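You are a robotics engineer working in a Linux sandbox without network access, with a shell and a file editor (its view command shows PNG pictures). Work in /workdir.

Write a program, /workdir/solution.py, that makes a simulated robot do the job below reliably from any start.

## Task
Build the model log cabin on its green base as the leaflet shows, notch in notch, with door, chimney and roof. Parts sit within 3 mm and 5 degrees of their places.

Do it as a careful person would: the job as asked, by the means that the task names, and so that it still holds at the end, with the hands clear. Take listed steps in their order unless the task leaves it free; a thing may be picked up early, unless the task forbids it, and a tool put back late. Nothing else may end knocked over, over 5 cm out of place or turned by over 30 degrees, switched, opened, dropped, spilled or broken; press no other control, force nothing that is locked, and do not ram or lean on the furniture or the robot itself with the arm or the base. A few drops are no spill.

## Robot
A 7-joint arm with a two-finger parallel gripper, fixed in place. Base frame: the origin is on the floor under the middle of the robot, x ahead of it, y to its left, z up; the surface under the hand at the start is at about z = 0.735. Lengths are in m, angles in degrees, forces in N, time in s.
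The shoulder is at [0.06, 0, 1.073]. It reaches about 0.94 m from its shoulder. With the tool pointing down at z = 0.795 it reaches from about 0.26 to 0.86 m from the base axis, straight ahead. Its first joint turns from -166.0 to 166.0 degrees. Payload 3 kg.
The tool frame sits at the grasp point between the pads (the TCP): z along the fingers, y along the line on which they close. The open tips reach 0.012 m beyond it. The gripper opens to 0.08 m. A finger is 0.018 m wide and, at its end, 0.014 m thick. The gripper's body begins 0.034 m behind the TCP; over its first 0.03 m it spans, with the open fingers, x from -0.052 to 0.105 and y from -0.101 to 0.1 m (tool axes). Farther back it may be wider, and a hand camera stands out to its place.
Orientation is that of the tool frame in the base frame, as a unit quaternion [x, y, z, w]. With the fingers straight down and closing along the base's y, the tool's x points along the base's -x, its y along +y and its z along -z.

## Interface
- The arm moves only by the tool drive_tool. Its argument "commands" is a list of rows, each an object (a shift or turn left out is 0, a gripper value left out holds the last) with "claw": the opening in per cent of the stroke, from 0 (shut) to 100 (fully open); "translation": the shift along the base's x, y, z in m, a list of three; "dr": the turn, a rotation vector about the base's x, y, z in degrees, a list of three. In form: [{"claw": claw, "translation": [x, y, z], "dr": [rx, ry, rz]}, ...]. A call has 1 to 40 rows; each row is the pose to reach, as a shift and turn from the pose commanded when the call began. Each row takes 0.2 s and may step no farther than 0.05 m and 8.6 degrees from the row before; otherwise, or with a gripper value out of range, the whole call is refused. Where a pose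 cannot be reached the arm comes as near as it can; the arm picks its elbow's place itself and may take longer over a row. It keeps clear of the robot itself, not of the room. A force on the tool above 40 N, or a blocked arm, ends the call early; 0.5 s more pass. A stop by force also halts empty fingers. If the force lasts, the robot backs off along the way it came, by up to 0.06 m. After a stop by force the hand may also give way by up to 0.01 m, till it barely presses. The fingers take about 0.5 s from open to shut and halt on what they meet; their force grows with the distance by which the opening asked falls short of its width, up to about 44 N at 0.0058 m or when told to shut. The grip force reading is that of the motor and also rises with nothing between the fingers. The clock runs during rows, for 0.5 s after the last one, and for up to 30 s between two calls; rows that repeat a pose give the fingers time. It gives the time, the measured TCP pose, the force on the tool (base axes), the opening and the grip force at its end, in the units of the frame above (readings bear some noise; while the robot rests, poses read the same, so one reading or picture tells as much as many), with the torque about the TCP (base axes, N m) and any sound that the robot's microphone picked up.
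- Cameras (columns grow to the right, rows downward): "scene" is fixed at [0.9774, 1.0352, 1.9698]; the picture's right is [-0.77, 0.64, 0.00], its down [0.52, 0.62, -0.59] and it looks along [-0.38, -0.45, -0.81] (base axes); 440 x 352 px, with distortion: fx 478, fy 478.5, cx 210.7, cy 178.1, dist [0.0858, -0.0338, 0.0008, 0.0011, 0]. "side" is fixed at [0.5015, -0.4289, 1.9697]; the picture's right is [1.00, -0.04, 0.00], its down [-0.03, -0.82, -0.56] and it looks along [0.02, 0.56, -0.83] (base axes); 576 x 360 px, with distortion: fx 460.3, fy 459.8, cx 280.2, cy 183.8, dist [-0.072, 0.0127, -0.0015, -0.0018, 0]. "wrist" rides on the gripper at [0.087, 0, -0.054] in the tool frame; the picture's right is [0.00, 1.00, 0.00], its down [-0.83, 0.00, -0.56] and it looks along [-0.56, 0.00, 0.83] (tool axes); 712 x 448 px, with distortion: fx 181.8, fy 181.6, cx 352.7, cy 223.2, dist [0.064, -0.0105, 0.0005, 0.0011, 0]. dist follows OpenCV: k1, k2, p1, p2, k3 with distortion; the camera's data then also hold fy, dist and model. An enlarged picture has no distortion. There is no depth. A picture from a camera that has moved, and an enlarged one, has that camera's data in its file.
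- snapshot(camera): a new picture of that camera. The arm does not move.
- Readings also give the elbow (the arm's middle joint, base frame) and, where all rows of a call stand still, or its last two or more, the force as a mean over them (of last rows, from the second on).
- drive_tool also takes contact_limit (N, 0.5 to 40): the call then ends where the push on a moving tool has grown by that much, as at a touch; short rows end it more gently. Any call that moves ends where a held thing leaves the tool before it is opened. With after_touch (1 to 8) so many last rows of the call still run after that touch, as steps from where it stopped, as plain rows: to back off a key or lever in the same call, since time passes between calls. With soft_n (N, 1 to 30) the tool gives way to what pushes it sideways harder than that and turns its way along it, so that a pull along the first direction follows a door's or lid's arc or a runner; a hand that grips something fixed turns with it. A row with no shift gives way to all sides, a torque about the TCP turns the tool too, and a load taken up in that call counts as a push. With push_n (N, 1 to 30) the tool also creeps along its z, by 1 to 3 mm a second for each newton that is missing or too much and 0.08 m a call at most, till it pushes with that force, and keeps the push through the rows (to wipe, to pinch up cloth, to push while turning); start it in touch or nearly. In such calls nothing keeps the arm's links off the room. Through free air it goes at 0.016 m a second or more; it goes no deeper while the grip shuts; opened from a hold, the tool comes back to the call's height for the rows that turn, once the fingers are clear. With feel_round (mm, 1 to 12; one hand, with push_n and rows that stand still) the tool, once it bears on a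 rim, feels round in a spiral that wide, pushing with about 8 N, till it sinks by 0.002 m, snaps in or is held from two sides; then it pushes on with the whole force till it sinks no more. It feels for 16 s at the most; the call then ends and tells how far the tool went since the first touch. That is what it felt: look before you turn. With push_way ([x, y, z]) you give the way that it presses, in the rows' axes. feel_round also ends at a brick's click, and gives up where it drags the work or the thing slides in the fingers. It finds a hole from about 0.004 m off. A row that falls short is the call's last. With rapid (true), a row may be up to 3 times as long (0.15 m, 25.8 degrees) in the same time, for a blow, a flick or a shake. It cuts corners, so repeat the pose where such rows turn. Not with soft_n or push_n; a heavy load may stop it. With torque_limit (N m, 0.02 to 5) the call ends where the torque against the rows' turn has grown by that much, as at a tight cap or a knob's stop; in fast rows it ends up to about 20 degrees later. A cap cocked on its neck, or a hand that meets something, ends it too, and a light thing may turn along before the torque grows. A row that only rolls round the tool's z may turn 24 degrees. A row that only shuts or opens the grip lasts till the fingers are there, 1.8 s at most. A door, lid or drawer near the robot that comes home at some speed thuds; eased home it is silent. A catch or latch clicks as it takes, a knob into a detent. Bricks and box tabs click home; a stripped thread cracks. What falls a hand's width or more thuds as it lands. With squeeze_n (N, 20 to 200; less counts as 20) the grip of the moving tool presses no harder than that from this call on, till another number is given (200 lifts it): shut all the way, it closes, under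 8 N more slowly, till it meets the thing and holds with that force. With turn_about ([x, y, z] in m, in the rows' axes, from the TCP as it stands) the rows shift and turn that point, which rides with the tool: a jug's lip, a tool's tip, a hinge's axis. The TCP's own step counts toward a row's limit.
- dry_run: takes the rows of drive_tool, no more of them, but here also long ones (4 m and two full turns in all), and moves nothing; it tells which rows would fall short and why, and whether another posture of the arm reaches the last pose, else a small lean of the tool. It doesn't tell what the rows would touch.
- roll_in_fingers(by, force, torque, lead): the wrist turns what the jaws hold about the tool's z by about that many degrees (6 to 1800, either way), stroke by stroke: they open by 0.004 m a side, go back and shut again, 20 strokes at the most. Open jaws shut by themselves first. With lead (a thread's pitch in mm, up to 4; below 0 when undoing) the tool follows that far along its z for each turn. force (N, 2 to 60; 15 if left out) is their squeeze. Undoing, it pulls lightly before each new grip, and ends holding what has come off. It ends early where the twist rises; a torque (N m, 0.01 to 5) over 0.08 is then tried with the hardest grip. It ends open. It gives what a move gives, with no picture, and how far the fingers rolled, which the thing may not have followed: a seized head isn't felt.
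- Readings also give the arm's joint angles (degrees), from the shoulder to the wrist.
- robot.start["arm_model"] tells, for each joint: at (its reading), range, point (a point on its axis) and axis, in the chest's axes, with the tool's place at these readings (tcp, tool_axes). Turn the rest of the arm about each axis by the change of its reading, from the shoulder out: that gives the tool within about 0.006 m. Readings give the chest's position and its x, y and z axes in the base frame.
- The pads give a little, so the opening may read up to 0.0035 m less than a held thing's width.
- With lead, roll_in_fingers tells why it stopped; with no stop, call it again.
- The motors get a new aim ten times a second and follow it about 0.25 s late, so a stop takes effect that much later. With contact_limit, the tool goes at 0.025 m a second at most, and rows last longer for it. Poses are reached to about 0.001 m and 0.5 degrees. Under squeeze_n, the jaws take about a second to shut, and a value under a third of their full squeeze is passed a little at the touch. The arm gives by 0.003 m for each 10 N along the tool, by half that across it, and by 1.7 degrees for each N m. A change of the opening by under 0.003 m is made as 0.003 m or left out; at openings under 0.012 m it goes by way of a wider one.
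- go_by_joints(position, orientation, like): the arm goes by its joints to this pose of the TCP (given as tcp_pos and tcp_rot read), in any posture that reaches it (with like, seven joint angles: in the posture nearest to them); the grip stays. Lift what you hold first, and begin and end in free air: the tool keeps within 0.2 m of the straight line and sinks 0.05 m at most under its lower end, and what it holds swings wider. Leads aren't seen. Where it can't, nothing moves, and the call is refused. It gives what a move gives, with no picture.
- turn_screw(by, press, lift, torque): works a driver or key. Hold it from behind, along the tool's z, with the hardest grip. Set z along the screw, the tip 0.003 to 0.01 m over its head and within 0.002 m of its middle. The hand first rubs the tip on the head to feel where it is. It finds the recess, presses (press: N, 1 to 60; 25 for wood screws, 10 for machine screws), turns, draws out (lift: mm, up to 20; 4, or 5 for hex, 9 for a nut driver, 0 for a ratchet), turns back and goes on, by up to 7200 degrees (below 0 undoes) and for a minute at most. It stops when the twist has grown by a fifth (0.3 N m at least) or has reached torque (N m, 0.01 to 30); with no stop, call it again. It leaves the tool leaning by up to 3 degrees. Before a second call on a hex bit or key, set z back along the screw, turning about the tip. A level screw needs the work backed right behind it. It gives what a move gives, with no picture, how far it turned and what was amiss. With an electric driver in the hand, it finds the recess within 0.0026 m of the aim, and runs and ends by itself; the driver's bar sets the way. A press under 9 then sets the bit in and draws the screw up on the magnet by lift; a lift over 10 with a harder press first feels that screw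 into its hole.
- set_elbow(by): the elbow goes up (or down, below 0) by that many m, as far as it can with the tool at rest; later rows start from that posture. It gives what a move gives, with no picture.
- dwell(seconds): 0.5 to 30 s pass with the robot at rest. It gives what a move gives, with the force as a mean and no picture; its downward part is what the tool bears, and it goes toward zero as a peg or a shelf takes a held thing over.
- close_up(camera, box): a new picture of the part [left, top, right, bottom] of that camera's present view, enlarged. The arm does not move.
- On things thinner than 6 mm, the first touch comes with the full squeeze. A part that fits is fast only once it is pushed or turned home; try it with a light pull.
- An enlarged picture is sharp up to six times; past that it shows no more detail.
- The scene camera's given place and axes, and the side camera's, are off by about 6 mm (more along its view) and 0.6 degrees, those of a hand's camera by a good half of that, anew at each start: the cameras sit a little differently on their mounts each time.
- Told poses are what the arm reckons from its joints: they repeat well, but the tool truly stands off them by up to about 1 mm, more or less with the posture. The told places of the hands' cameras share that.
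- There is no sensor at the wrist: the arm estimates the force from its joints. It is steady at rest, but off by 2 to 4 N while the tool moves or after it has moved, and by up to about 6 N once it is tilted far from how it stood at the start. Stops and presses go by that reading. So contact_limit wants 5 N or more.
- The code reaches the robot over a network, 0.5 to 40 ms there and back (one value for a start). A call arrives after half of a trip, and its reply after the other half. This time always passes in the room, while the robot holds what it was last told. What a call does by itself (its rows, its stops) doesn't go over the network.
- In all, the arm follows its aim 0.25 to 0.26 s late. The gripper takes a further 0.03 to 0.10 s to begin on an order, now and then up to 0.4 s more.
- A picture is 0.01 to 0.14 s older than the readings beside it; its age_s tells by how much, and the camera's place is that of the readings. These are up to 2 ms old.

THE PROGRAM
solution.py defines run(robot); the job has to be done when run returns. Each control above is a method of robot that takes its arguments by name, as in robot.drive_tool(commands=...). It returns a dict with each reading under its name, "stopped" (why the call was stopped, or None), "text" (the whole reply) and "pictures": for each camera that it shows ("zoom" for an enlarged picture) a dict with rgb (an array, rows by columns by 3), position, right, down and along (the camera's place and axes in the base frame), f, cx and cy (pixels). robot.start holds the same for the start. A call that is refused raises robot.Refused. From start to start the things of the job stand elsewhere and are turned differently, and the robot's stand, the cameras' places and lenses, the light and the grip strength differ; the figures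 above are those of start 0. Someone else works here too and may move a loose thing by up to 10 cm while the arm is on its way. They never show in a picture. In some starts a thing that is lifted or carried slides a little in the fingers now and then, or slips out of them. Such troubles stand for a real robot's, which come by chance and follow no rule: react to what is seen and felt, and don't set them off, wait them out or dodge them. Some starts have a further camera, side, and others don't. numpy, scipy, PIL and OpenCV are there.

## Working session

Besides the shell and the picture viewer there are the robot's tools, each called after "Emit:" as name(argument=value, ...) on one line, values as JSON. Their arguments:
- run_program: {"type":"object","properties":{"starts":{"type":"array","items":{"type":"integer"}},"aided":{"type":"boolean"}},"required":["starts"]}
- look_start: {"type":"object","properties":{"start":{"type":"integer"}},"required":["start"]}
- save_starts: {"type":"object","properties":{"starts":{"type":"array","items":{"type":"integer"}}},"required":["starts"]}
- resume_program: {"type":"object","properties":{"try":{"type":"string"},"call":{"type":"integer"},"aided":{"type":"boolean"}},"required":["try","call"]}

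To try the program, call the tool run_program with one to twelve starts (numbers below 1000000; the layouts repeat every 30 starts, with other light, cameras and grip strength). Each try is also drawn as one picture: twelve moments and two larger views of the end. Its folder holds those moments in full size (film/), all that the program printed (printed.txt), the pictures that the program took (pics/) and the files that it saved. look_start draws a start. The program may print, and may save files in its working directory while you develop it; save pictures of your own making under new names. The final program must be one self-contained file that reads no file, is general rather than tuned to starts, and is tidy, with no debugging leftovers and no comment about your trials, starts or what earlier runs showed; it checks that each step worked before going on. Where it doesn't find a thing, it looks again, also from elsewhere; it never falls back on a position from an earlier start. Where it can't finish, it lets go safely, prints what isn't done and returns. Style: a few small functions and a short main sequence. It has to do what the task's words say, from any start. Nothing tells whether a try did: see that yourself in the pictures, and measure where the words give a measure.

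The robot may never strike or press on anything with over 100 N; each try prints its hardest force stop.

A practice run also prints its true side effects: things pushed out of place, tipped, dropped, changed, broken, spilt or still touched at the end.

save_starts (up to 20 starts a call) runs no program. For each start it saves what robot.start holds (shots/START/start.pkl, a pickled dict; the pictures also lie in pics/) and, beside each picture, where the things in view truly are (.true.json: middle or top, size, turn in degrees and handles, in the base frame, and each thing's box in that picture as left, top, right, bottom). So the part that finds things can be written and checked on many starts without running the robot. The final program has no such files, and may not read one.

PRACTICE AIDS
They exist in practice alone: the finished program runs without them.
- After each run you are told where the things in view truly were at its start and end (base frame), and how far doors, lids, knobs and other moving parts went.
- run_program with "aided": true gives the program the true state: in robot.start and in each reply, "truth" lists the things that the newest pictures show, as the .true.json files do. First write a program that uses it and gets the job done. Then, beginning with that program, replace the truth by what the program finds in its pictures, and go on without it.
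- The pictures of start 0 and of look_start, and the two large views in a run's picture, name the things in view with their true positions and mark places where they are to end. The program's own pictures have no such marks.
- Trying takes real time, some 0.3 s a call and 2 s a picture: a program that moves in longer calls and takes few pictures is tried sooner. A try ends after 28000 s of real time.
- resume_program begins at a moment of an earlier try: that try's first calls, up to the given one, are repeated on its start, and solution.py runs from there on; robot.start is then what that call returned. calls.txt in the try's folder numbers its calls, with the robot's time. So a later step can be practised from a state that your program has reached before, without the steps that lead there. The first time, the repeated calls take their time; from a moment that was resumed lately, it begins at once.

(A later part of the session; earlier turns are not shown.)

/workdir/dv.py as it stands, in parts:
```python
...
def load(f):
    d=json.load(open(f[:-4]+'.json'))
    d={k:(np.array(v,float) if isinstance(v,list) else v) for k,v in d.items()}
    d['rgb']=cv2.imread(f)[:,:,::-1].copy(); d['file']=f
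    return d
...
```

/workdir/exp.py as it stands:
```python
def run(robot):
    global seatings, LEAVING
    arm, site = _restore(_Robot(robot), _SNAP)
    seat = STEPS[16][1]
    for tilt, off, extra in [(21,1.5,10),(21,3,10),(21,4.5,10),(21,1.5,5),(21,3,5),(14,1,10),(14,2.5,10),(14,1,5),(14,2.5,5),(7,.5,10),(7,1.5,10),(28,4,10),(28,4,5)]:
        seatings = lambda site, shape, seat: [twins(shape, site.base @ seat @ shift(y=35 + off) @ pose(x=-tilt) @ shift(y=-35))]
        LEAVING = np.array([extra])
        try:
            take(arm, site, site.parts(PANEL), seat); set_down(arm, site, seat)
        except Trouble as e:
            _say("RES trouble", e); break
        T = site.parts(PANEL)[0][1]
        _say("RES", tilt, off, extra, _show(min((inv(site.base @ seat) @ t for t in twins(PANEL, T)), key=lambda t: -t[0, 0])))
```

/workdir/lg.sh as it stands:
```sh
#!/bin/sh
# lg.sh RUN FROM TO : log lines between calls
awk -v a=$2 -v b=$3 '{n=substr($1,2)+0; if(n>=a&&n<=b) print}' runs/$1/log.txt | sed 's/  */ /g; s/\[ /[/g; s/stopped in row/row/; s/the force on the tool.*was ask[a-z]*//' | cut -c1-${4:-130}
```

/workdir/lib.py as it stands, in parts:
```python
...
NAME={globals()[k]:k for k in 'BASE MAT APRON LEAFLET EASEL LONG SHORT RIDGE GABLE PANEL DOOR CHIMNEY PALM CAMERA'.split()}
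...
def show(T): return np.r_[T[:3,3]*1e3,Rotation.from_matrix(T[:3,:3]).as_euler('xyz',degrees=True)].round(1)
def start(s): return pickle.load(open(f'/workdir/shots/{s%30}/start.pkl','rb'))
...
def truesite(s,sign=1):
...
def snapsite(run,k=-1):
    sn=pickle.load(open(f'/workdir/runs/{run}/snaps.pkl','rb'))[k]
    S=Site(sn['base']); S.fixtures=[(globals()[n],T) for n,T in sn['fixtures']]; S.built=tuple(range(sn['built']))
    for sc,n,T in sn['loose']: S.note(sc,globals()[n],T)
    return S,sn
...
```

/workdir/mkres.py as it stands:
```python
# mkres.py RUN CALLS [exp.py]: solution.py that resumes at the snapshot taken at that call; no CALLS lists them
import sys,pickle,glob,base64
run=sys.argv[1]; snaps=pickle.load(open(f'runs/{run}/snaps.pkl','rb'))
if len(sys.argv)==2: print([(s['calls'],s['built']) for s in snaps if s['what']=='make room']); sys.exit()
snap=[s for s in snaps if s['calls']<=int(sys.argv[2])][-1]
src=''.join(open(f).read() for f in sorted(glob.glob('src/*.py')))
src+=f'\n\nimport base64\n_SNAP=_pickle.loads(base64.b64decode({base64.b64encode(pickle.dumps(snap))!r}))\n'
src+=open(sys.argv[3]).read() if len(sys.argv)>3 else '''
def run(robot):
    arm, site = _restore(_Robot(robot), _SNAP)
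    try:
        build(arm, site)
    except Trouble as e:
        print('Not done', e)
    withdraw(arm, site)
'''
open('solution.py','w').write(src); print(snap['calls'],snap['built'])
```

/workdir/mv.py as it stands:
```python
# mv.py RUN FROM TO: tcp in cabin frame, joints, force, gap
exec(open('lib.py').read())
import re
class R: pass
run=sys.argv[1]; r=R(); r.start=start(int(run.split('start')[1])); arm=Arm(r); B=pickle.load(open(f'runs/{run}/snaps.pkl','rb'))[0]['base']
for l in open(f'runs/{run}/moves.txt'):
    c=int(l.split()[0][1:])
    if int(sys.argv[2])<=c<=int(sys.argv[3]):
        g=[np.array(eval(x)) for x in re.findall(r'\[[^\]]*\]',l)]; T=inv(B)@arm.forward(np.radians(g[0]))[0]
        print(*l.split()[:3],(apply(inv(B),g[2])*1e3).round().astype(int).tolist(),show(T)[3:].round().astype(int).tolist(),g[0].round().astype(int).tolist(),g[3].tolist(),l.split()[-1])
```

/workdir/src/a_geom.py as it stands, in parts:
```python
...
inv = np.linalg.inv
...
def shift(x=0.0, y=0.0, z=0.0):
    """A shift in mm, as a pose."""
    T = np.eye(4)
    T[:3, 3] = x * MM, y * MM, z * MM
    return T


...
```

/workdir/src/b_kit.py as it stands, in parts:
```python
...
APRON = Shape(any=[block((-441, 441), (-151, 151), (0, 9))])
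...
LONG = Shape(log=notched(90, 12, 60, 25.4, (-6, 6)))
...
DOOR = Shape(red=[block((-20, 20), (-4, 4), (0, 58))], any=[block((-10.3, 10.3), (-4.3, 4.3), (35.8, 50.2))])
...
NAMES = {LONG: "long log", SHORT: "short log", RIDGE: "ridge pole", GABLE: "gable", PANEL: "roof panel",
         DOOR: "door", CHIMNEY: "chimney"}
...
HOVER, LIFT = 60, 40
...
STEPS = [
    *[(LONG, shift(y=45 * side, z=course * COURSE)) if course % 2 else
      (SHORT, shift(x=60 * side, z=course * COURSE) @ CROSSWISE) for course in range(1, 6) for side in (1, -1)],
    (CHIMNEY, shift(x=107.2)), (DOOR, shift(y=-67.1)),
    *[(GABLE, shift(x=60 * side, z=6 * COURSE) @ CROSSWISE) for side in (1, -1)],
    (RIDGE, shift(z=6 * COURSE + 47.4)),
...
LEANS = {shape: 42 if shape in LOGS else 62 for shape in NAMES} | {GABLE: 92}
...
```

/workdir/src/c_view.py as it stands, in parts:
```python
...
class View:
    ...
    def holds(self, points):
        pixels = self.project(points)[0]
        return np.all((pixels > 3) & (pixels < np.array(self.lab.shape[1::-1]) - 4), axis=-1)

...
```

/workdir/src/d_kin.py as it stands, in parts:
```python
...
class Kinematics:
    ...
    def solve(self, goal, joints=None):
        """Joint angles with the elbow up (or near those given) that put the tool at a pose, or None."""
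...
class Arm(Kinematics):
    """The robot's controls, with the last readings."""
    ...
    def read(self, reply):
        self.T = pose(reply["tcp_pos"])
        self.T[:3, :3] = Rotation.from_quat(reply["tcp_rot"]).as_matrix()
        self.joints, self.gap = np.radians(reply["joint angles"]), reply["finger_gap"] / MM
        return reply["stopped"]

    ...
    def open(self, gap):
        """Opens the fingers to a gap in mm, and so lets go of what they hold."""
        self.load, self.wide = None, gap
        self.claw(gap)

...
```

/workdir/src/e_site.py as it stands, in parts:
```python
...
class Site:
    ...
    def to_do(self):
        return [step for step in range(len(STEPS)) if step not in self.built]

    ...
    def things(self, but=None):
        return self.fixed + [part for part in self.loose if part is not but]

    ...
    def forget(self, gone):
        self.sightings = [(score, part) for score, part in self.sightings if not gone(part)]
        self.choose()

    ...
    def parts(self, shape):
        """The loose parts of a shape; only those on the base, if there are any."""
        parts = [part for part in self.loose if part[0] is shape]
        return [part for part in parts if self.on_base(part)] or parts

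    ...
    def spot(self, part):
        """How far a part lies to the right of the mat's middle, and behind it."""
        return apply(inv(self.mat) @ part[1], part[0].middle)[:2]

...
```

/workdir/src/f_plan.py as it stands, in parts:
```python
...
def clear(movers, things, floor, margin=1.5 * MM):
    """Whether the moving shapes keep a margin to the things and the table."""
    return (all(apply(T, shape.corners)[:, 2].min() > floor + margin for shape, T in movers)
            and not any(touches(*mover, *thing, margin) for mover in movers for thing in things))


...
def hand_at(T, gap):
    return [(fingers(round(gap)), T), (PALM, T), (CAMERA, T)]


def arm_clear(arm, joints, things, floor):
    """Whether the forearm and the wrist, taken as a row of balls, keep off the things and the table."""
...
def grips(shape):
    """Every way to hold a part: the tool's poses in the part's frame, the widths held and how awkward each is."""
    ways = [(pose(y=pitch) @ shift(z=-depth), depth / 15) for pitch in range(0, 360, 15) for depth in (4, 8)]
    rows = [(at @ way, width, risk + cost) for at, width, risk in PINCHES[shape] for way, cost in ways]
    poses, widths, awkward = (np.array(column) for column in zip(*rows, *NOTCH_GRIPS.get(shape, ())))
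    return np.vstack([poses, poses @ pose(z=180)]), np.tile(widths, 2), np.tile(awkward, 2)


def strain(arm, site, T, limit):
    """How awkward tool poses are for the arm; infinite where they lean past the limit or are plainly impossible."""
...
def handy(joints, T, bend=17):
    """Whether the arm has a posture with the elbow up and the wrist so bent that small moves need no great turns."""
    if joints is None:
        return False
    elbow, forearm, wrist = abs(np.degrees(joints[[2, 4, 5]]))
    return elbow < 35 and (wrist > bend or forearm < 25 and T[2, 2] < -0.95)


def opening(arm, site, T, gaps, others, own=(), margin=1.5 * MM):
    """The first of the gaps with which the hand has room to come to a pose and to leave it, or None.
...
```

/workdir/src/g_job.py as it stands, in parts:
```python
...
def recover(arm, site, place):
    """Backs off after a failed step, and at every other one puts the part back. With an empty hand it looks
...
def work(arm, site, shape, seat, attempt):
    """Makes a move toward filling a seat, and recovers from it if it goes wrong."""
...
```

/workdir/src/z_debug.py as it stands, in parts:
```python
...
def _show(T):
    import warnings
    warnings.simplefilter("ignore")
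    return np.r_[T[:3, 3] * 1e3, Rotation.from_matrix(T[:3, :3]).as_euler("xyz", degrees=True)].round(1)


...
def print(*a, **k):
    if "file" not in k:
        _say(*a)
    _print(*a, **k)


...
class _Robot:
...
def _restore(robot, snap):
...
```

View /workdir/runs/054_start220/film.png

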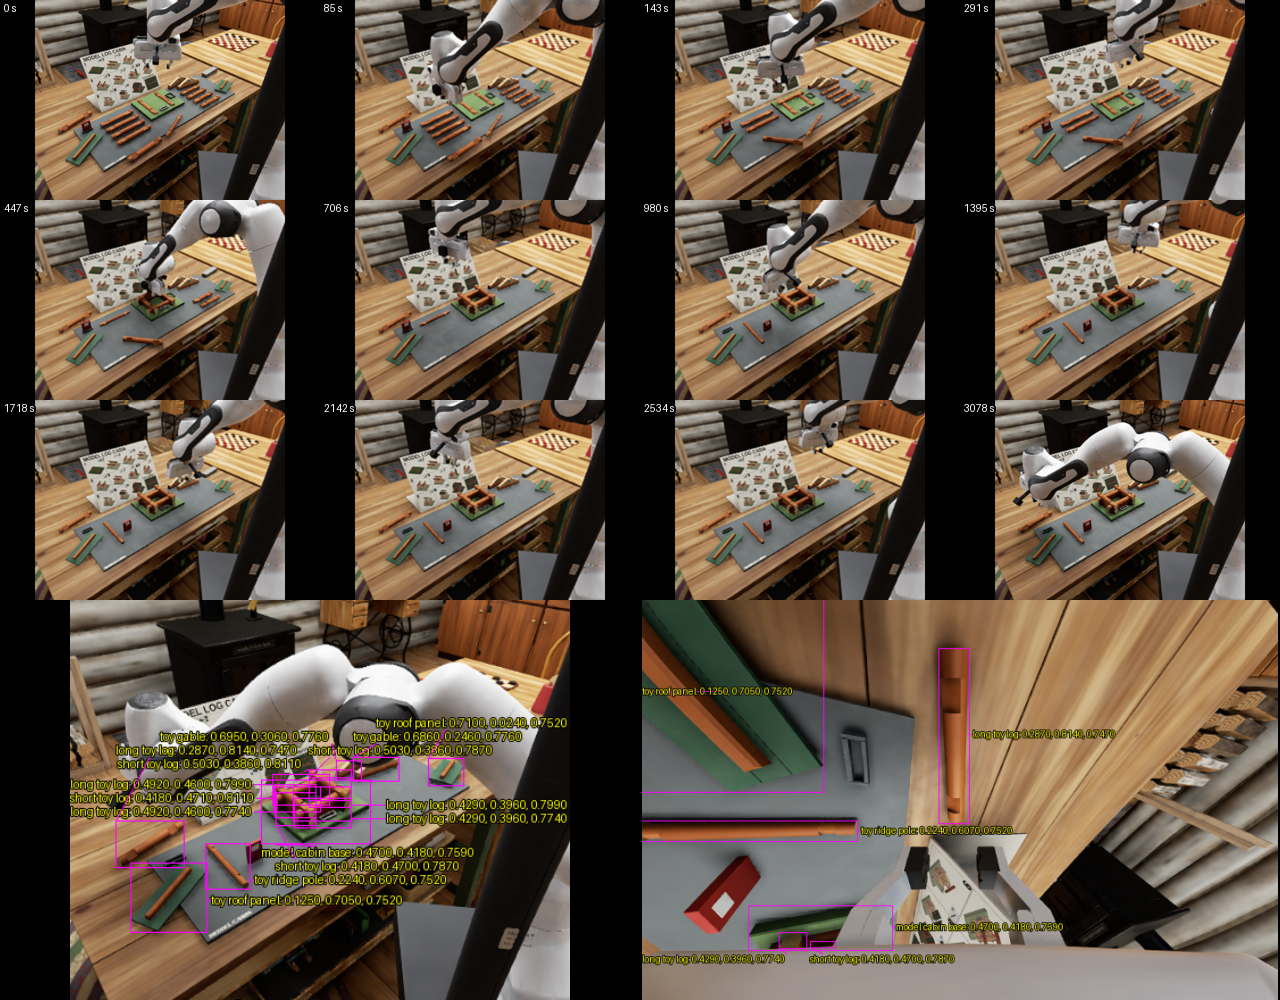

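```bash
cd /workdir && ./lg.sh 054_start220 124 264 130 | grep -v " base \|down\|seated"; python - <<'EOF'
exec(open('lib.py').read())
sn=pickle.load(open('runs/054_start220/snaps.pkl','rb'))
for s in sn[2:]:
    print(s['calls'],s['built'],[(k,round(float(sc),2),show(inv(s['base'])@T).round().astype(int).tolist()) for sc,k,T in s['loose'] if k in('LONG','RIDGE')])
EOF
```

```text
c127 sight short log 0.77 [252.4 -20.1 -6. -0.4 0.1 -0. ] pic39
c128 shows short log 0.72 [252.3 -69.8 -5.7 -3.2 -0.4 0.1] pic40
c130 take short log 0 [184.8 -20.1 -2.3 179.7 0.1 -0. ] [-68. -0. 4. 180. 0. 0.] 
c133 load short log 0.61 [252.7 -20.8 34.6 -0.8 0.1 0.3] [0.2 0.3 -0.4 -0.5 -0. -0.3] pic41
c137 load short log 0.53 [59.9 -0.8 50.9 -0.7 -0.8 -90.3] [0.7 0.3 0.1 -0.8 0.6 0.1] pic42
c143 shows long log 0.65 [0.1 44.6 12.4 -0. 0. 0.1] pic43
c148 sight ridge pole 0.73 [-36.8 -184.9 -9.8 178.5 0.3 22.7] pic44
c151 sight ridge pole 0.76 [-36.7 -184.8 -9.3 -178.9 0.1 22.6] pic45
c154 take ridge pole 0 [-36.4 -184.7 -1.5 -179.1 0.2 22.3] [0. 0. -8. 0. 0. 0.] 
c157 load ridge pole 0.7 [-36.3 -139.1 30.8 179.5 0. 22.6] [0.2 0. -0.2 -1.4 0.1 -0.4] pic47
c162 load ridge pole 0.7 [-234.5 41.9 15. -177.8 0. -1. ] [0.4 0.3 -0. 2. 0.1 0.3] pic48
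c174 sight short log 0.76 [252.5 -69.8 -5.9 -0.8 0.2 0. ] pic50
c175 shows short log 0.72 [252.5 -120.1 -5.7 -7.6 0.4 -0.2] pic51
c177 take short log 0 [232.8 -70.1 -2.2 -175.8 0.4 0.2] [-20. -0.3 4. -175. -0. 0. ] 
c180 load short log 0.71 [252.6 -70.3 34.4 1.3 0.1 0.1] [0. 0.6 -0.2 2.1 0.3 0.1] pic52
c186 shows short log 0.59 [59.9 0.1 24.9 0. 0. 90. ] pic53
c186 load short log 0.76 [-59.3 -0.3 47.9 1.7 2.8 -90.1] [0.4 -0.2 0.6 1.6 -3. 0.1] pic53
c192 shows short log 0.74 [60. 0.1 24.9 0. 0. 90.1] pic54
c196 sight long log 0.79 [-227.7 -20. -6.1 -0.3 0.2 0. ] pic55
c199 sight long log 0.78 [-227.9 -20. -5.8 -0.4 0.1 -0. ] pic56
c200 shows roof panel 0.77 [-432.5 -40.8 -14. 2.8 -3.8 26.7] pic57
c200 shows ridge pole 0.54 [-235.5 41.1 -8.9 -170.7 -0.2 -0.2] pic57
c200 shows long log 0.51 [-220.1 -174.9 -6. 118.7 -0.3 133.6] pic57
c202 take long log 0 [-228.5 -19.4 -1.6 179.9 0.2 0.2] [-0. 0. 4. 180. 0. 0.] 
c205 load long log 0.77 [-227. -20.1 34. 0.3 0.2 0. ] [0.9 0.4 0.3 0.6 -0.3 0.1] pic58
c208 load long log 0.79 [-0.5 45.1 62.1 -1.6 -0.2 0. ] [-0.1 -0.3 0.3 -1.5 0.1 0.1] pic59
c214 shows short log 0.73 [60.4 0.3 25.3 0. 0. 90.1] pic60
c214 shows short log 0.55 [-59.6 0.1 25.3 0. 0. 90.1] pic60
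c219 sight long log 0.78 [-220.2 -176.2 -5.9 118.9 -0.3 133.6] pic61
c221 take long log 0 [-197.8 -204.2 0.5 -154.1 -0.2 -46.6] [-36.6 4.6 -6.6 -35. 0. 180. ] 
c224 load long log 0.66 [-220.2 -79.7 34.7 120.3 -0.7 133.2] [0.7 0.5 -1.1 -1.1 -0.3 0.5] pic62
c229 shows long log 0.57 [-0.2 44.3 37.1 -0. 0. 0.1] pic63
c229 load long log 0.66 [-0.1 -45.6 62.1 -179.2 0.1 0.2] [0.4 -1.5 -0.1 -0.5 0. -0.2] pic63
c235 shows long log 0.53 [0. 44.5 36.9 -0. 0. 0.1] pic64
c240 sight short log 0.72 [252.7 -119.8 -5.9 0.5 0.1 -0. ] pic65
c242 sight short log 0.71 [252.5 -120.1 -5.9 -0.6 0.1 -0. ] pic66
c243 shows short log 0.67 [252.2 -171.1 -5.6 165.7 1. -0.5] pic67
c245 take short log 0 [252.1 -119.9 -1.7 179.7 0.1 0.2] [-0. 0. 4. 180. 0. 0.] 
c248 load short log 0.69 [213.4 -80.4 34.5 -0.3 0.1 -0. ] [0.7 0.4 0.1 0. 0. 0.1] pic68
c252 load short log 0.66 [60.3 -0.2 74.2 1.4 -0.2 -90.4] [0.3 -0.2 0.1 1.4 0.4 0.2] pic69
c258 shows long log 0.48 [0. 45. 37.5 -0. 0. 0.1] pic70
c258 shows long log 0.78 [0.1 -45. 37.5 -0. 0. 0.1] pic70
c263 sight short log 0.71 [252.6 -169.8 -6. 179.3 0.2 0. ] pic71
123 2 [('LONG', 0.59, [-221, -175, -6, 119, 0, 134]), ('RIDGE', 0.63, [-38, -186, -10, 125, 0, 22]), ('LONG', 0.55, [-397, 151, -15, 54, 1, 14]), ('LONG', 0.69, [-229, -20, -6, 26, 0, 0])]
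143 3 [('LONG', 0.59, [-220, -174, -6, 119, 0, 134]), ('RIDGE', 0.63, [-38, -185, -10, 125, 0, 22]), ('LONG', 0.55, [-397, 152, -15, 54, 1, 14]), ('LONG', 0.69, [-229, -20, -5, 26, 0, 0])]
192 4 [('LONG', 0.59, [-220, -175, -6, 119, 0, 134]), ('LONG', 0.55, [-397, 152, -15, 54, 1, 14]), ('LONG', 0.69, [-229, -20, -6, 26, 0, 0]), ('RIDGE', 1.02, [-235, 42, -9, -171, 0, 0])]
214 5 [('LONG', 0.59, [-221, -175, -7, 119, 0, 134]), ('LONG', 0.55, [-397, 151, -15, 54, 1, 14]), ('RIDGE', 1.02, [-236, 41, -10, -171, 0, 0])]
235 6 [('LONG', 0.55, [-397, 152, -15, 54, 1, 14]), ('RIDGE', 1.02, [-236, 42, -9, -171, 0, 0])]
258 7 [('LONG', 0.55, [-397, 151, -15, 54, 1, 14]), ('RIDGE', 1.02, [-236, 41, -10, -171, 0, 0])]
283 8 [('LONG', 0.55, [-397, 151, -15, 54, 1, 14]), ('RIDGE', 1.02, [-235, 41, -9, -171, 0, 0])]
```

```bash
cd /workdir && python - <<'EOF'
import cv2,numpy as np
im=cv2.imread('runs/054_start220/film.png')
fr=[im[r*200:(r+1)*200,c*320:(c+1)*320] for r in range(3) for c in range(4)]
out=[cv2.resize(f[100:185,85:215],None,fx=4,fy=4,interpolation=cv2.INTER_CUBIC) for f in fr[:6]]
cv2.imwrite('tmp/z.png',np.vstack([np.hstack(out[:3]),np.hstack(out[3:])]))
EOF
grep -n "" runs/054_start220/calls.txt | sed -n '47,53p;97p;143p;219,226p' ; grep -il "thud" runs/05*/log.txt runs/05*/printed.txt runs/04*/log.txt | head
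```

```text
47:47 107.2 s close_up
48:48 110.8 s drive_tool
49:49 111.9 s go_by_joints
50:50 113.2 s go_by_joints
51:51 114.1 s drive_tool
52:52 114.1 s close_up
53:53 116.9 s drive_tool
97:97 278.3 s close_up
143:143 355.0 s close_up
219:219 458.0 s close_up
220:220 459.3 s drive_tool
221:221 461.4 s drive_tool
222:222 462.5 s drive_tool
223:223 465.9 s drive_tool
224:224 465.9 s close_up
225:225 467.2 s drive_tool
226:226 471.5 s drive_tool
```

View /workdir/tmp/z.png

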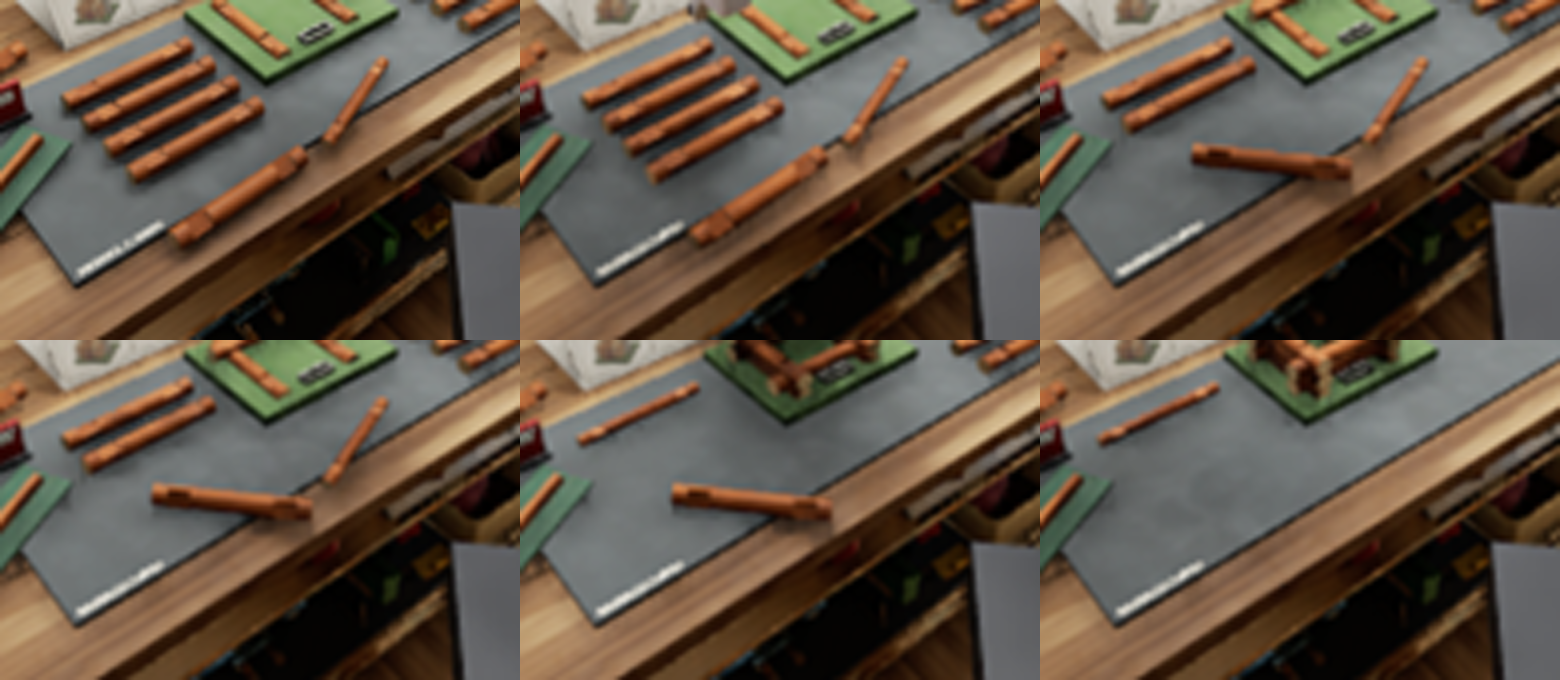

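```bash
cd /workdir && ./lg.sh 054_start220 800 970 130 | grep -v " base \|shows"; echo; ./lg.sh 054_start222 0 40 130 | grep "chim\|gable\|setup\|panel\|fixt"; ./lg.sh 054_start222 255 460 150 | grep -v "shows\| base "; python mv.py 054_start222 262 272
```

```text
c822 Trying again: no long log can be gripped
c835 seat long log 0.74 [-0.5 45.7 37.6 -0.8 0.5 0.2] pic262
c868 sight long log 0.08 [-31.5 -14.6 85.1 25.3 45.1 -118.1] pic274
c868 Trying again: the long log is not where it was
c875 seat long log 0.78 [-0.5 45.6 37.6 -5.9 0.2 0.2] pic276
c916 sight long log 0.02 [94.4 13.4 65.7 -27.4 42.9 163. ] pic291
c916 Trying again: the long log is not where it was
c923 seat long log 0.74 [-0.4 45.5 37.4 10.7 0.2 0.2] pic293
c969 sight long log 0.76 [-395.8 149.4 -14.6 45.3 0.1 13.7] pic308
c969 Not done: the long log could not be seated, so the steps from there on are left

c18 fixture 0 [499.2 454.6 735.4 -0. 0. -45.2] 
c18 fixture 0 [640.4 614.6 735.4 -0. 0. -42.9] 
c24 fixture 0 [502.8 457.4 735.4 -0. 0. -45.2] 
c24 fixture 0 [644.4 619.9 735.4 -0. 0. -42.4] 
c25 roof panel 0.59 [-460.5 -50.7 -15.4 -0.2 5. 162.1]
c25 roof panel 0.61 [440.9 -94.6 -15.6 0.1 -4.7 161.8]
c25 gable 0.71 [252.7 30.2 -6. 0.3 0.2 0.2]
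c25 gable 0.63 [252.7 80. -5.9 0.3 -0.2 -0.2]
c25 chimney 0.75 [423. 71.2 -18. 0. 0. 165.6]
c25 setup 0 [531.2 499.2 762. 0. -0. -45. ] [1.2 1. 1.3 -0.4 -0.2 -0.1] 
c31 shows roof panel 0.72 [-460.5 -50.7 -15.4 -0.2 5. 162.1] pic13
c255 down long log 0 [0. -45.2 63. -0.4 0.2 -0.2] [-0.2 0.2 -0.7 -0.4 -0.2 0. ] 
c258 seated long log 0.73 [-0.1 -45. 62.4 -0.9 -0.3 -0.4] [-0.3 -0.4 0.3 -0.9 -0.3 -0.2] pic69
c263 sight chimney 0.84 [422.1 69. -17. -0.5 0. 165.8] pic70
c266 take chimney 0 [420.4 65.9 91.7 -179.7 30.6 -103.7] [0. 2. 108.5 180. 30. 90. ] 
c269 load chimney 0.79 [422.5 69.2 22.7 -0.8 0. 166. ] [0.1 -0.4 -0. -0.1 -0.2 0.2] pic72
c270 ! drive_tool row 9: the held thing left the tool; the commanded pose is [0.5, -1.0, 2.5] 0.0 []
c270 Trying again: the chimney slipped out of the fingers
c286 sight gable 0.76 [250.6 80.2 -6.2 0.2 0.1 0. ] pic76
c288 take gable 0 [248.1 79. 26.8 -179.4 -45. -0.3] [-2.8 -0. 33.8 180. -45. 0. ] 
c291 load gable 0.72 [251.2 79.8 33.6 0.5 0.1 0.1] [0.5 -0. 0.3 0. -0.1 0. ] pic77
c296 load gable 0.7 [221.3 -70.5 88.5 2.3 89.2 2. ] [0.7 -0.1 0.3 -0.1 0.6 -0.1] pic78
c299 down gable 0 [220.5 -71. 64.8 -38. 89.6 -38.3] [0. 0. 0. -0.2 0.3 0.2] 
c302 seated gable 0.72 [221.2 -71.4 64.5 -26.3 90. -26.7] [0.5 -0.4 0.7 0.1 -0. -0. ] pic79
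c306 sight gable 0.75 [253.2 29.7 -6.3 -0.1 -0. 0. ] pic80
c308 take gable 0 [290.7 29.6 22.2 179.8 15. 0.2] [37. 0. 28.9 180. 15. 0. ] 
c311 load gable 0.66 [253.3 -21. 33.8 -0.5 -0.2 0.4] [-0.5 -0.1 0. -0.2 0. 0.1] pic81
c317 load gable 0.7 [-245.4 32.7 88.7 -109.7 -89.9 139.1] [-1.3 0. -0.5 -0.1 0.1 -0. ] pic82
c320 down gable 0 [-244.7 32.5 65.9 -63.8 -89.9 93.5] [0.9 0.4 -0.1 0. -0. -0.1] 
c323 seated gable 0.75 [-245.6 32.4 64. 21.9 -90. 8. ] [-1. -0. 0.7 0.2 0. -0. ] pic83
c323 Trying again: no chimney can be gripped
c348 Trying again: no chimney can be gripped
c357 Trying again: no chimney can be gripped
c366 Trying again: no chimney can be gripped
c375 Trying again: no chimney can be gripped
c384 Trying again: no chimney can be gripped
c410 Trying again: no chimney can be gripped
c419 Trying again: no chimney can be gripped
c428 Trying again: no chimney can be gripped
c437 Trying again: no chimney can be gripped
c446 Trying again: no chimney can be gripped
c455 Not done: the chimney could not be seated, so the steps from there on are left
c262 go_by 433.2 [415, 40, 142] [180, 30, -105] [12, 50, 6, 77, 9, 24, -24] [0.3, 1.7, 1.4] 0.0461
c265 drive 434.4 [417, 49, 122] [-180, 30, -104] [12, 54, 5, 74, 9, 24, -24] [0.2, 0.9, 3.0] 0.0461
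c266 drive 436.6 [420, 66, 92] [-180, 31, -104] [13, 61, 6, 65, 8, 24, -24] [-0.2, 0.0, 2.0] 0.0461
c267 drive 437.5 [420, 66, 92] [-180, 31, -104] [13, 61, 6, 65, 8, 24, -24] [-0.1, 0.1, 2.0] 0.0299
c268 drive 439.0 [421, 66, 131] [-180, 31, -104] [13, 57, 5, 67, 8, 27, -23] [0.7, 0.5, 0.2] 0.0299
c270 drive 441.6 [374, 28, 119] [-177, 20, -72] [7, 51, 14, 75, 3, 39, -51] [0.5, -1.0, 2.5] 0.0
c271 drive 442.5 [375, 28, 119] [-177, 20, -72] [7, 51, 14, 75, 3, 39, -51] [1.6, -0.8, 2.2] 0.0
c272 drive 443.5 [374, 28, 119] [-177, 20, -72] [7, 51, 14, 75, 3, 39, -51] [1.6, -0.9, 2.2] 0.0464
```

View /workdir/runs/054_start222/film.png

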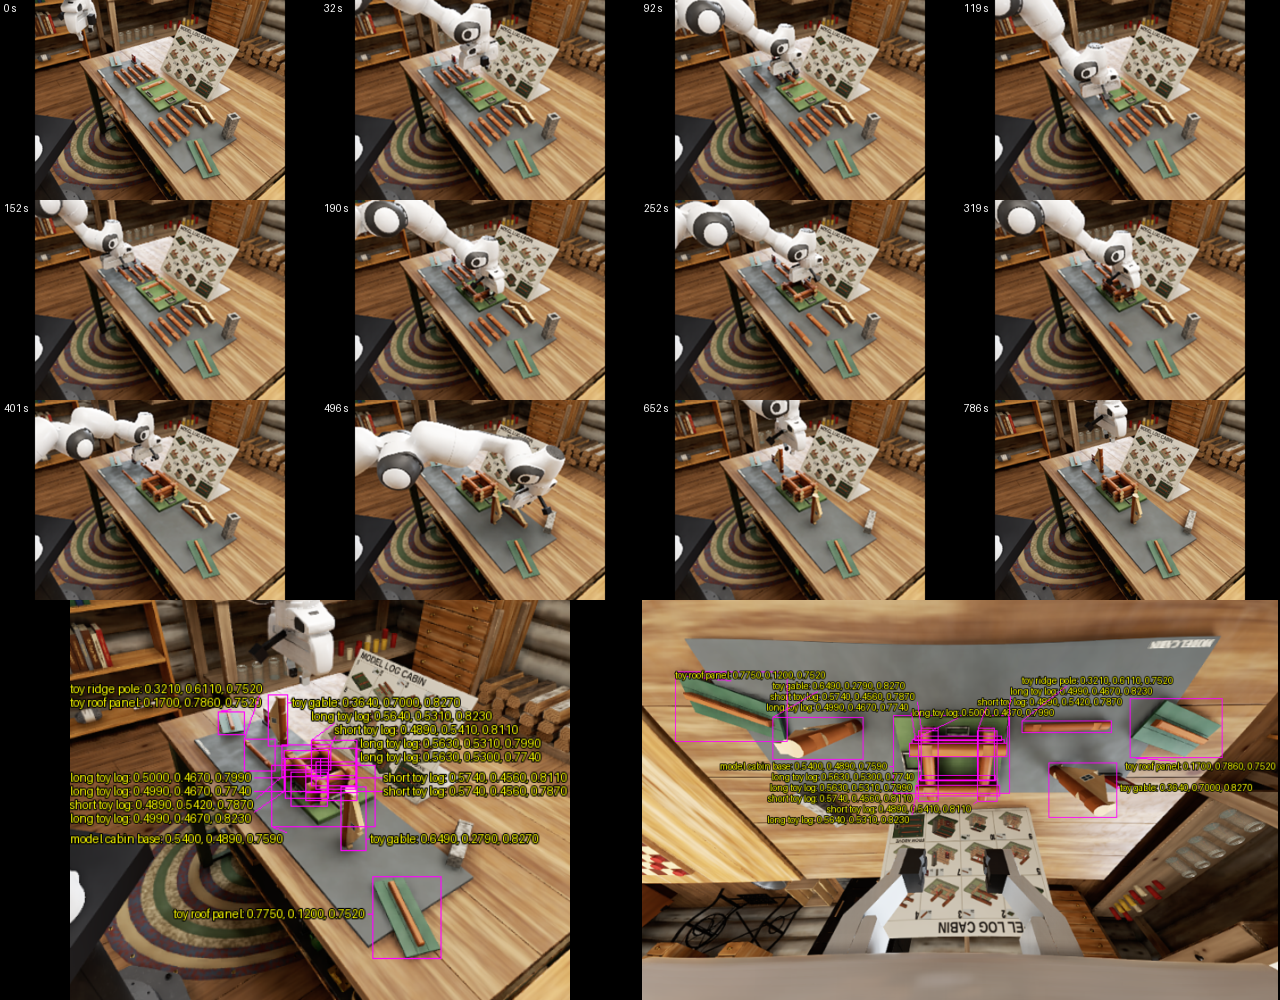

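```bash
cd /workdir && export OMP_NUM_THREADS=1 OPENBLAS_NUM_THREADS=1 && cat >> lib.py <<'EOF'

def snaparm(sn):
    r=type('R',(),{})(); r.start=dict(start(0),**sn['start']); arm=Arm(r); arm.T,arm.joints=sn['T'],sn['joints']; return arm
def why(arm,S,part,limit=None,bend=17):
    """why the grips of a part fail"""
    shape,T0=part; poses,widths,awk=grips(shape); others=S.things(part); c=collections.Counter(); ex={}
    st=strain(arm,S,T0@poses,limit or LEANS[shape])
    for k in np.flatnonzero(np.isfinite(st)):
        T=T0@poses[k]; g=widths[k]+7; hit=[NAME[o[0]] for o in (*others,part,(APRON,S.mat)) if not clear(hand_at(T,g),[o],0)]
        if not clear(hand_at(T,g),[],S.floor): r='floor'
        elif hit: r='hit '+hit[0]
        elif (q:=arm.solve(T)) is None: r='ik'
        elif not handy(q,T,bend): r='handy'
        elif not arm_clear(arm,q,others,S.floor): r='arm'
        elif (b:=arm.solve(T@shift(z=-HOVER),q)) is None or not handy(b,T,bend): r='hover'
        elif (b:=arm.solve(shift(z=LIFT)@T,q)) is None or not handy(b,T,bend): r='lift'
        elif not opening(arm,S,T,[g],others,[part]): r='way'
        else: r='ok'
        c[r]+=1; ex.setdefault(r,[]).append(k)
    return c,ex
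EOF
cat > t84.py <<'EOF'
exec(open('lib.py').read())
S,sn=snapsite('054_start220'); arm=snaparm(sn); part=S.parts(LONG)[0]
print(arm.shoulder,arm.span,show(part[1]),show(S.mat),show(inv(S.base)@S.mat),show(inv(S.base)@S.fixtures[1][1]))
r=type('R',(),{})(); r.start=start(10); a2=Arm(r); print(a2.shoulder,a2.span)
poses=grips(LONG)[0]
for a in (arm,a2):
  for lim in (42,57):
    c,ex=why(a,S,part,lim); print(lim,dict(c))
S.forget(lambda p:p[0] is DOOR)
c,ex=why(arm,S,part,57); print(dict(c))
for r in ex:
    k=ex[r][len(ex[r])//2]; T=part[1]@poses[k]; q=arm.solve(T); print(r,show(poses[k]),round(np.degrees(np.arccos(-T[2,2]))),None if q is None else np.degrees(q).round())
S2=truesite(10); p=[p for p in S2.parts(LONG) if S2.spot(p)[1]>.15][0]; c,ex=why(a2,S2,p); print(dict(c),show(p[1]))
for k in ex.get('ok',[])[:8]:
    T=p[1]@poses[k]; print(show(poses[k]),round(np.degrees(np.arccos(-T[2,2]))),np.degrees(a2.solve(T)).round())
EOF
python t84.py
cat > exp_look.py <<'EOF'
def run(robot):
    arm, site = _restore(_Robot(robot), _SNAP)
    site.forget(lambda p: p[0] is STEPS[site.to_do[0]][0])
    site.setbacks = 1
    recover(arm, site, None)
    for sc, p in site.sightings:
        if site.holds(p): print(NAMES[p[0]], round(sc, 2), _show(inv(site.base) @ p[1]))
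    global _work
    _work = lambda *a: None
    work(arm, site, None, None, 0)
EOF
python mkres.py 054_start222 272 exp_look.py
```

```text
[ 0.0599 -0.0001  1.0732] 0.8073260520503501 [285.9 815.5 747.9  54.1   0.6 -31.1] [433.6 385.2 735.4  -0.    0.  -45.2] [ 12.  -49.1 -27.5  -0.   -0.   -0.2] [-50.8 138.8 -27.5  -0.   -0.    0. ]
[ 0.0601 -0.0001  1.0731] 0.8073621484575061
42 {'floor': 320, 'hit EASEL': 4}
57 {'floor': 329, 'hit EASEL': 4, 'hit MAT': 2, 'hit DOOR': 2}
42 {'floor': 320, 'hit EASEL': 4}
57 {'floor': 329, 'hit EASEL': 4, 'hit MAT': 2, 'hit DOOR': 2}
{'floor': 329, 'hit EASEL': 4, 'hit MAT': 2, 'handy': 2}
floor [  20.1    5.     5.9 -139.   -11.4  170.2] 21 [69. 78.  6. 44. 11. 42. 92.]
hit EASEL [  75.     5.7    5.7 -135.     0.  -180. ] 9 None
hit MAT [ 81.4  -0.   19.7 180.    0.   90. ] 54 [  86.   74.  -21.   78.    9.  -21. -160.]
handy [-81.4  -0.   19.7 180.    0.   90. ] 54 [ 103.   85.  -41.   61.   -1.   -3. -124.]
{'floor': 315, 'hit DOOR': 4, 'ok': 4, 'hit EASEL': 4, 'ik': 2} [287. 814. 747. -47.   0. 149.]
[-46.   -4.6   6.6 145.    0.  180. ] 12 [ 72.  81.  -1.  37.  -2.  51. -76.]
[ -46.    -4.6    6.6 -145.    -0.     0. ] 12 [ 72.  81.  -1.  37.  -2.  51. 104.]
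[ -75.    -4.6    6.6 -145.    -0.     0. ] 12 [ 70.  77.  -1.  44.  -2.  47. 102.]
[ -83.    -4.6    6.6 -145.    -0.     0. ] 12 [ 70.  76.  -1.  46.  -2.  47. 102.]
258 10
```

Emit:
resume_program(try="054_start222", call=272, aided=true)

```text
start 222: the program ran to its end; ended at 456 s after 7 calls; force stops 0; side effects: none; picture: runs/055_start222/film.png
truly, at the start (base frame, m): model cabin base middle [0.54, 0.489, 0.759], turned -45.0 degrees; long toy log middle [0.232, 0.489, 0.747], turned -48.0 degrees; long toy log middle [0.285, 0.575, 0.756], turned -45.0 degrees; short toy log middle [0.589, 0.2, 0.756], turned -45.0 degrees; short toy log middle [0.624, 0.236, 0.756], turned -45.0 degrees; long toy log middle [0.32, 0.61, 0.756], turned -45.0 degrees; long toy log middle [0.356, 0.646, 0.756], turned -45.0 degrees; short toy log middle [0.66, 0.271, 0.756], turned -45.0 degrees; short toy log middle [0.671, 0.329, 0.756], turned -44.0 degrees; long toy log middle [0.391, 0.681, 0.756], turned -45.0 degrees; long toy log middle [0.426, 0.716, 0.756], turned -45.0 degrees; toy gable middle [0.73, 0.342, 0.775], turned -45.0 degrees; toy roof panel middle [0.17, 0.786, 0.752], turned -63.0 degrees; toy gable middle [0.766, 0.377, 0.775], turned -45.0 degrees; toy roof panel middle [0.775, 0.12, 0.752], turned 117.0 degrees; toy ridge pole middle [0.381, 0.316, 0.743], turned 121.0 degrees
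truly, at the end (base frame, m): model cabin base middle [0.54, 0.489, 0.759], turned -45.0 degrees; long toy log middle [0.5, 0.467, 0.799], turned -45.0 degrees; long toy log middle [0.499, 0.467, 0.774], turned -45.0 degrees; short toy log middle [0.489, 0.541, 0.811], turned -135.0 degrees; short toy log middle [0.489, 0.542, 0.787], turned -135.0 degrees; long toy log middle [0.563, 0.53, 0.774], turned -45.0 degrees; long toy log middle [0.563, 0.531, 0.799], turned -46.0 degrees; short toy log middle [0.574, 0.456, 0.811], turned -135.0 degrees; short toy log middle [0.574, 0.456, 0.787], turned -135.0 degrees; long toy log middle [0.564, 0.531, 0.823], turned -45.0 degrees; long toy log middle [0.499, 0.467, 0.823], turned -45.0 degrees; toy gable middle [0.73, 0.342, 0.776], turned -45.0 degrees; toy roof panel middle [0.17, 0.786, 0.752], turned -63.0 degrees; toy gable middle [0.766, 0.377, 0.776], turned -45.0 degrees; toy roof panel middle [0.775, 0.12, 0.752], turned 117.0 degrees; toy ridge pole middle [0.321, 0.611, 0.752], turned 135.0 degrees
roof panel 0.59 [-460.3  -52.7  -16.9   -0.2    5.   162.3]
door 0.74 [-381.4   49.1  -19.    -1.6    0.7    1.6]
gable 0.71 [252.6  31.1  -7.3   0.3   0.1   0.4]
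ridge pole 0.98 [-227.6  -69.3  -10.5    0.6    0.3 -179.6]
gable 0.64 [251.8  80.7  -6.4   0.5  -0.4   0. ]
roof panel 0.63 [440.6 -93.1 -16.1   1.   -6.2 162.3]
chimney 0.52 [ 340.7  195.8   -2.4  -88.1   -1.5 -148.7]
```

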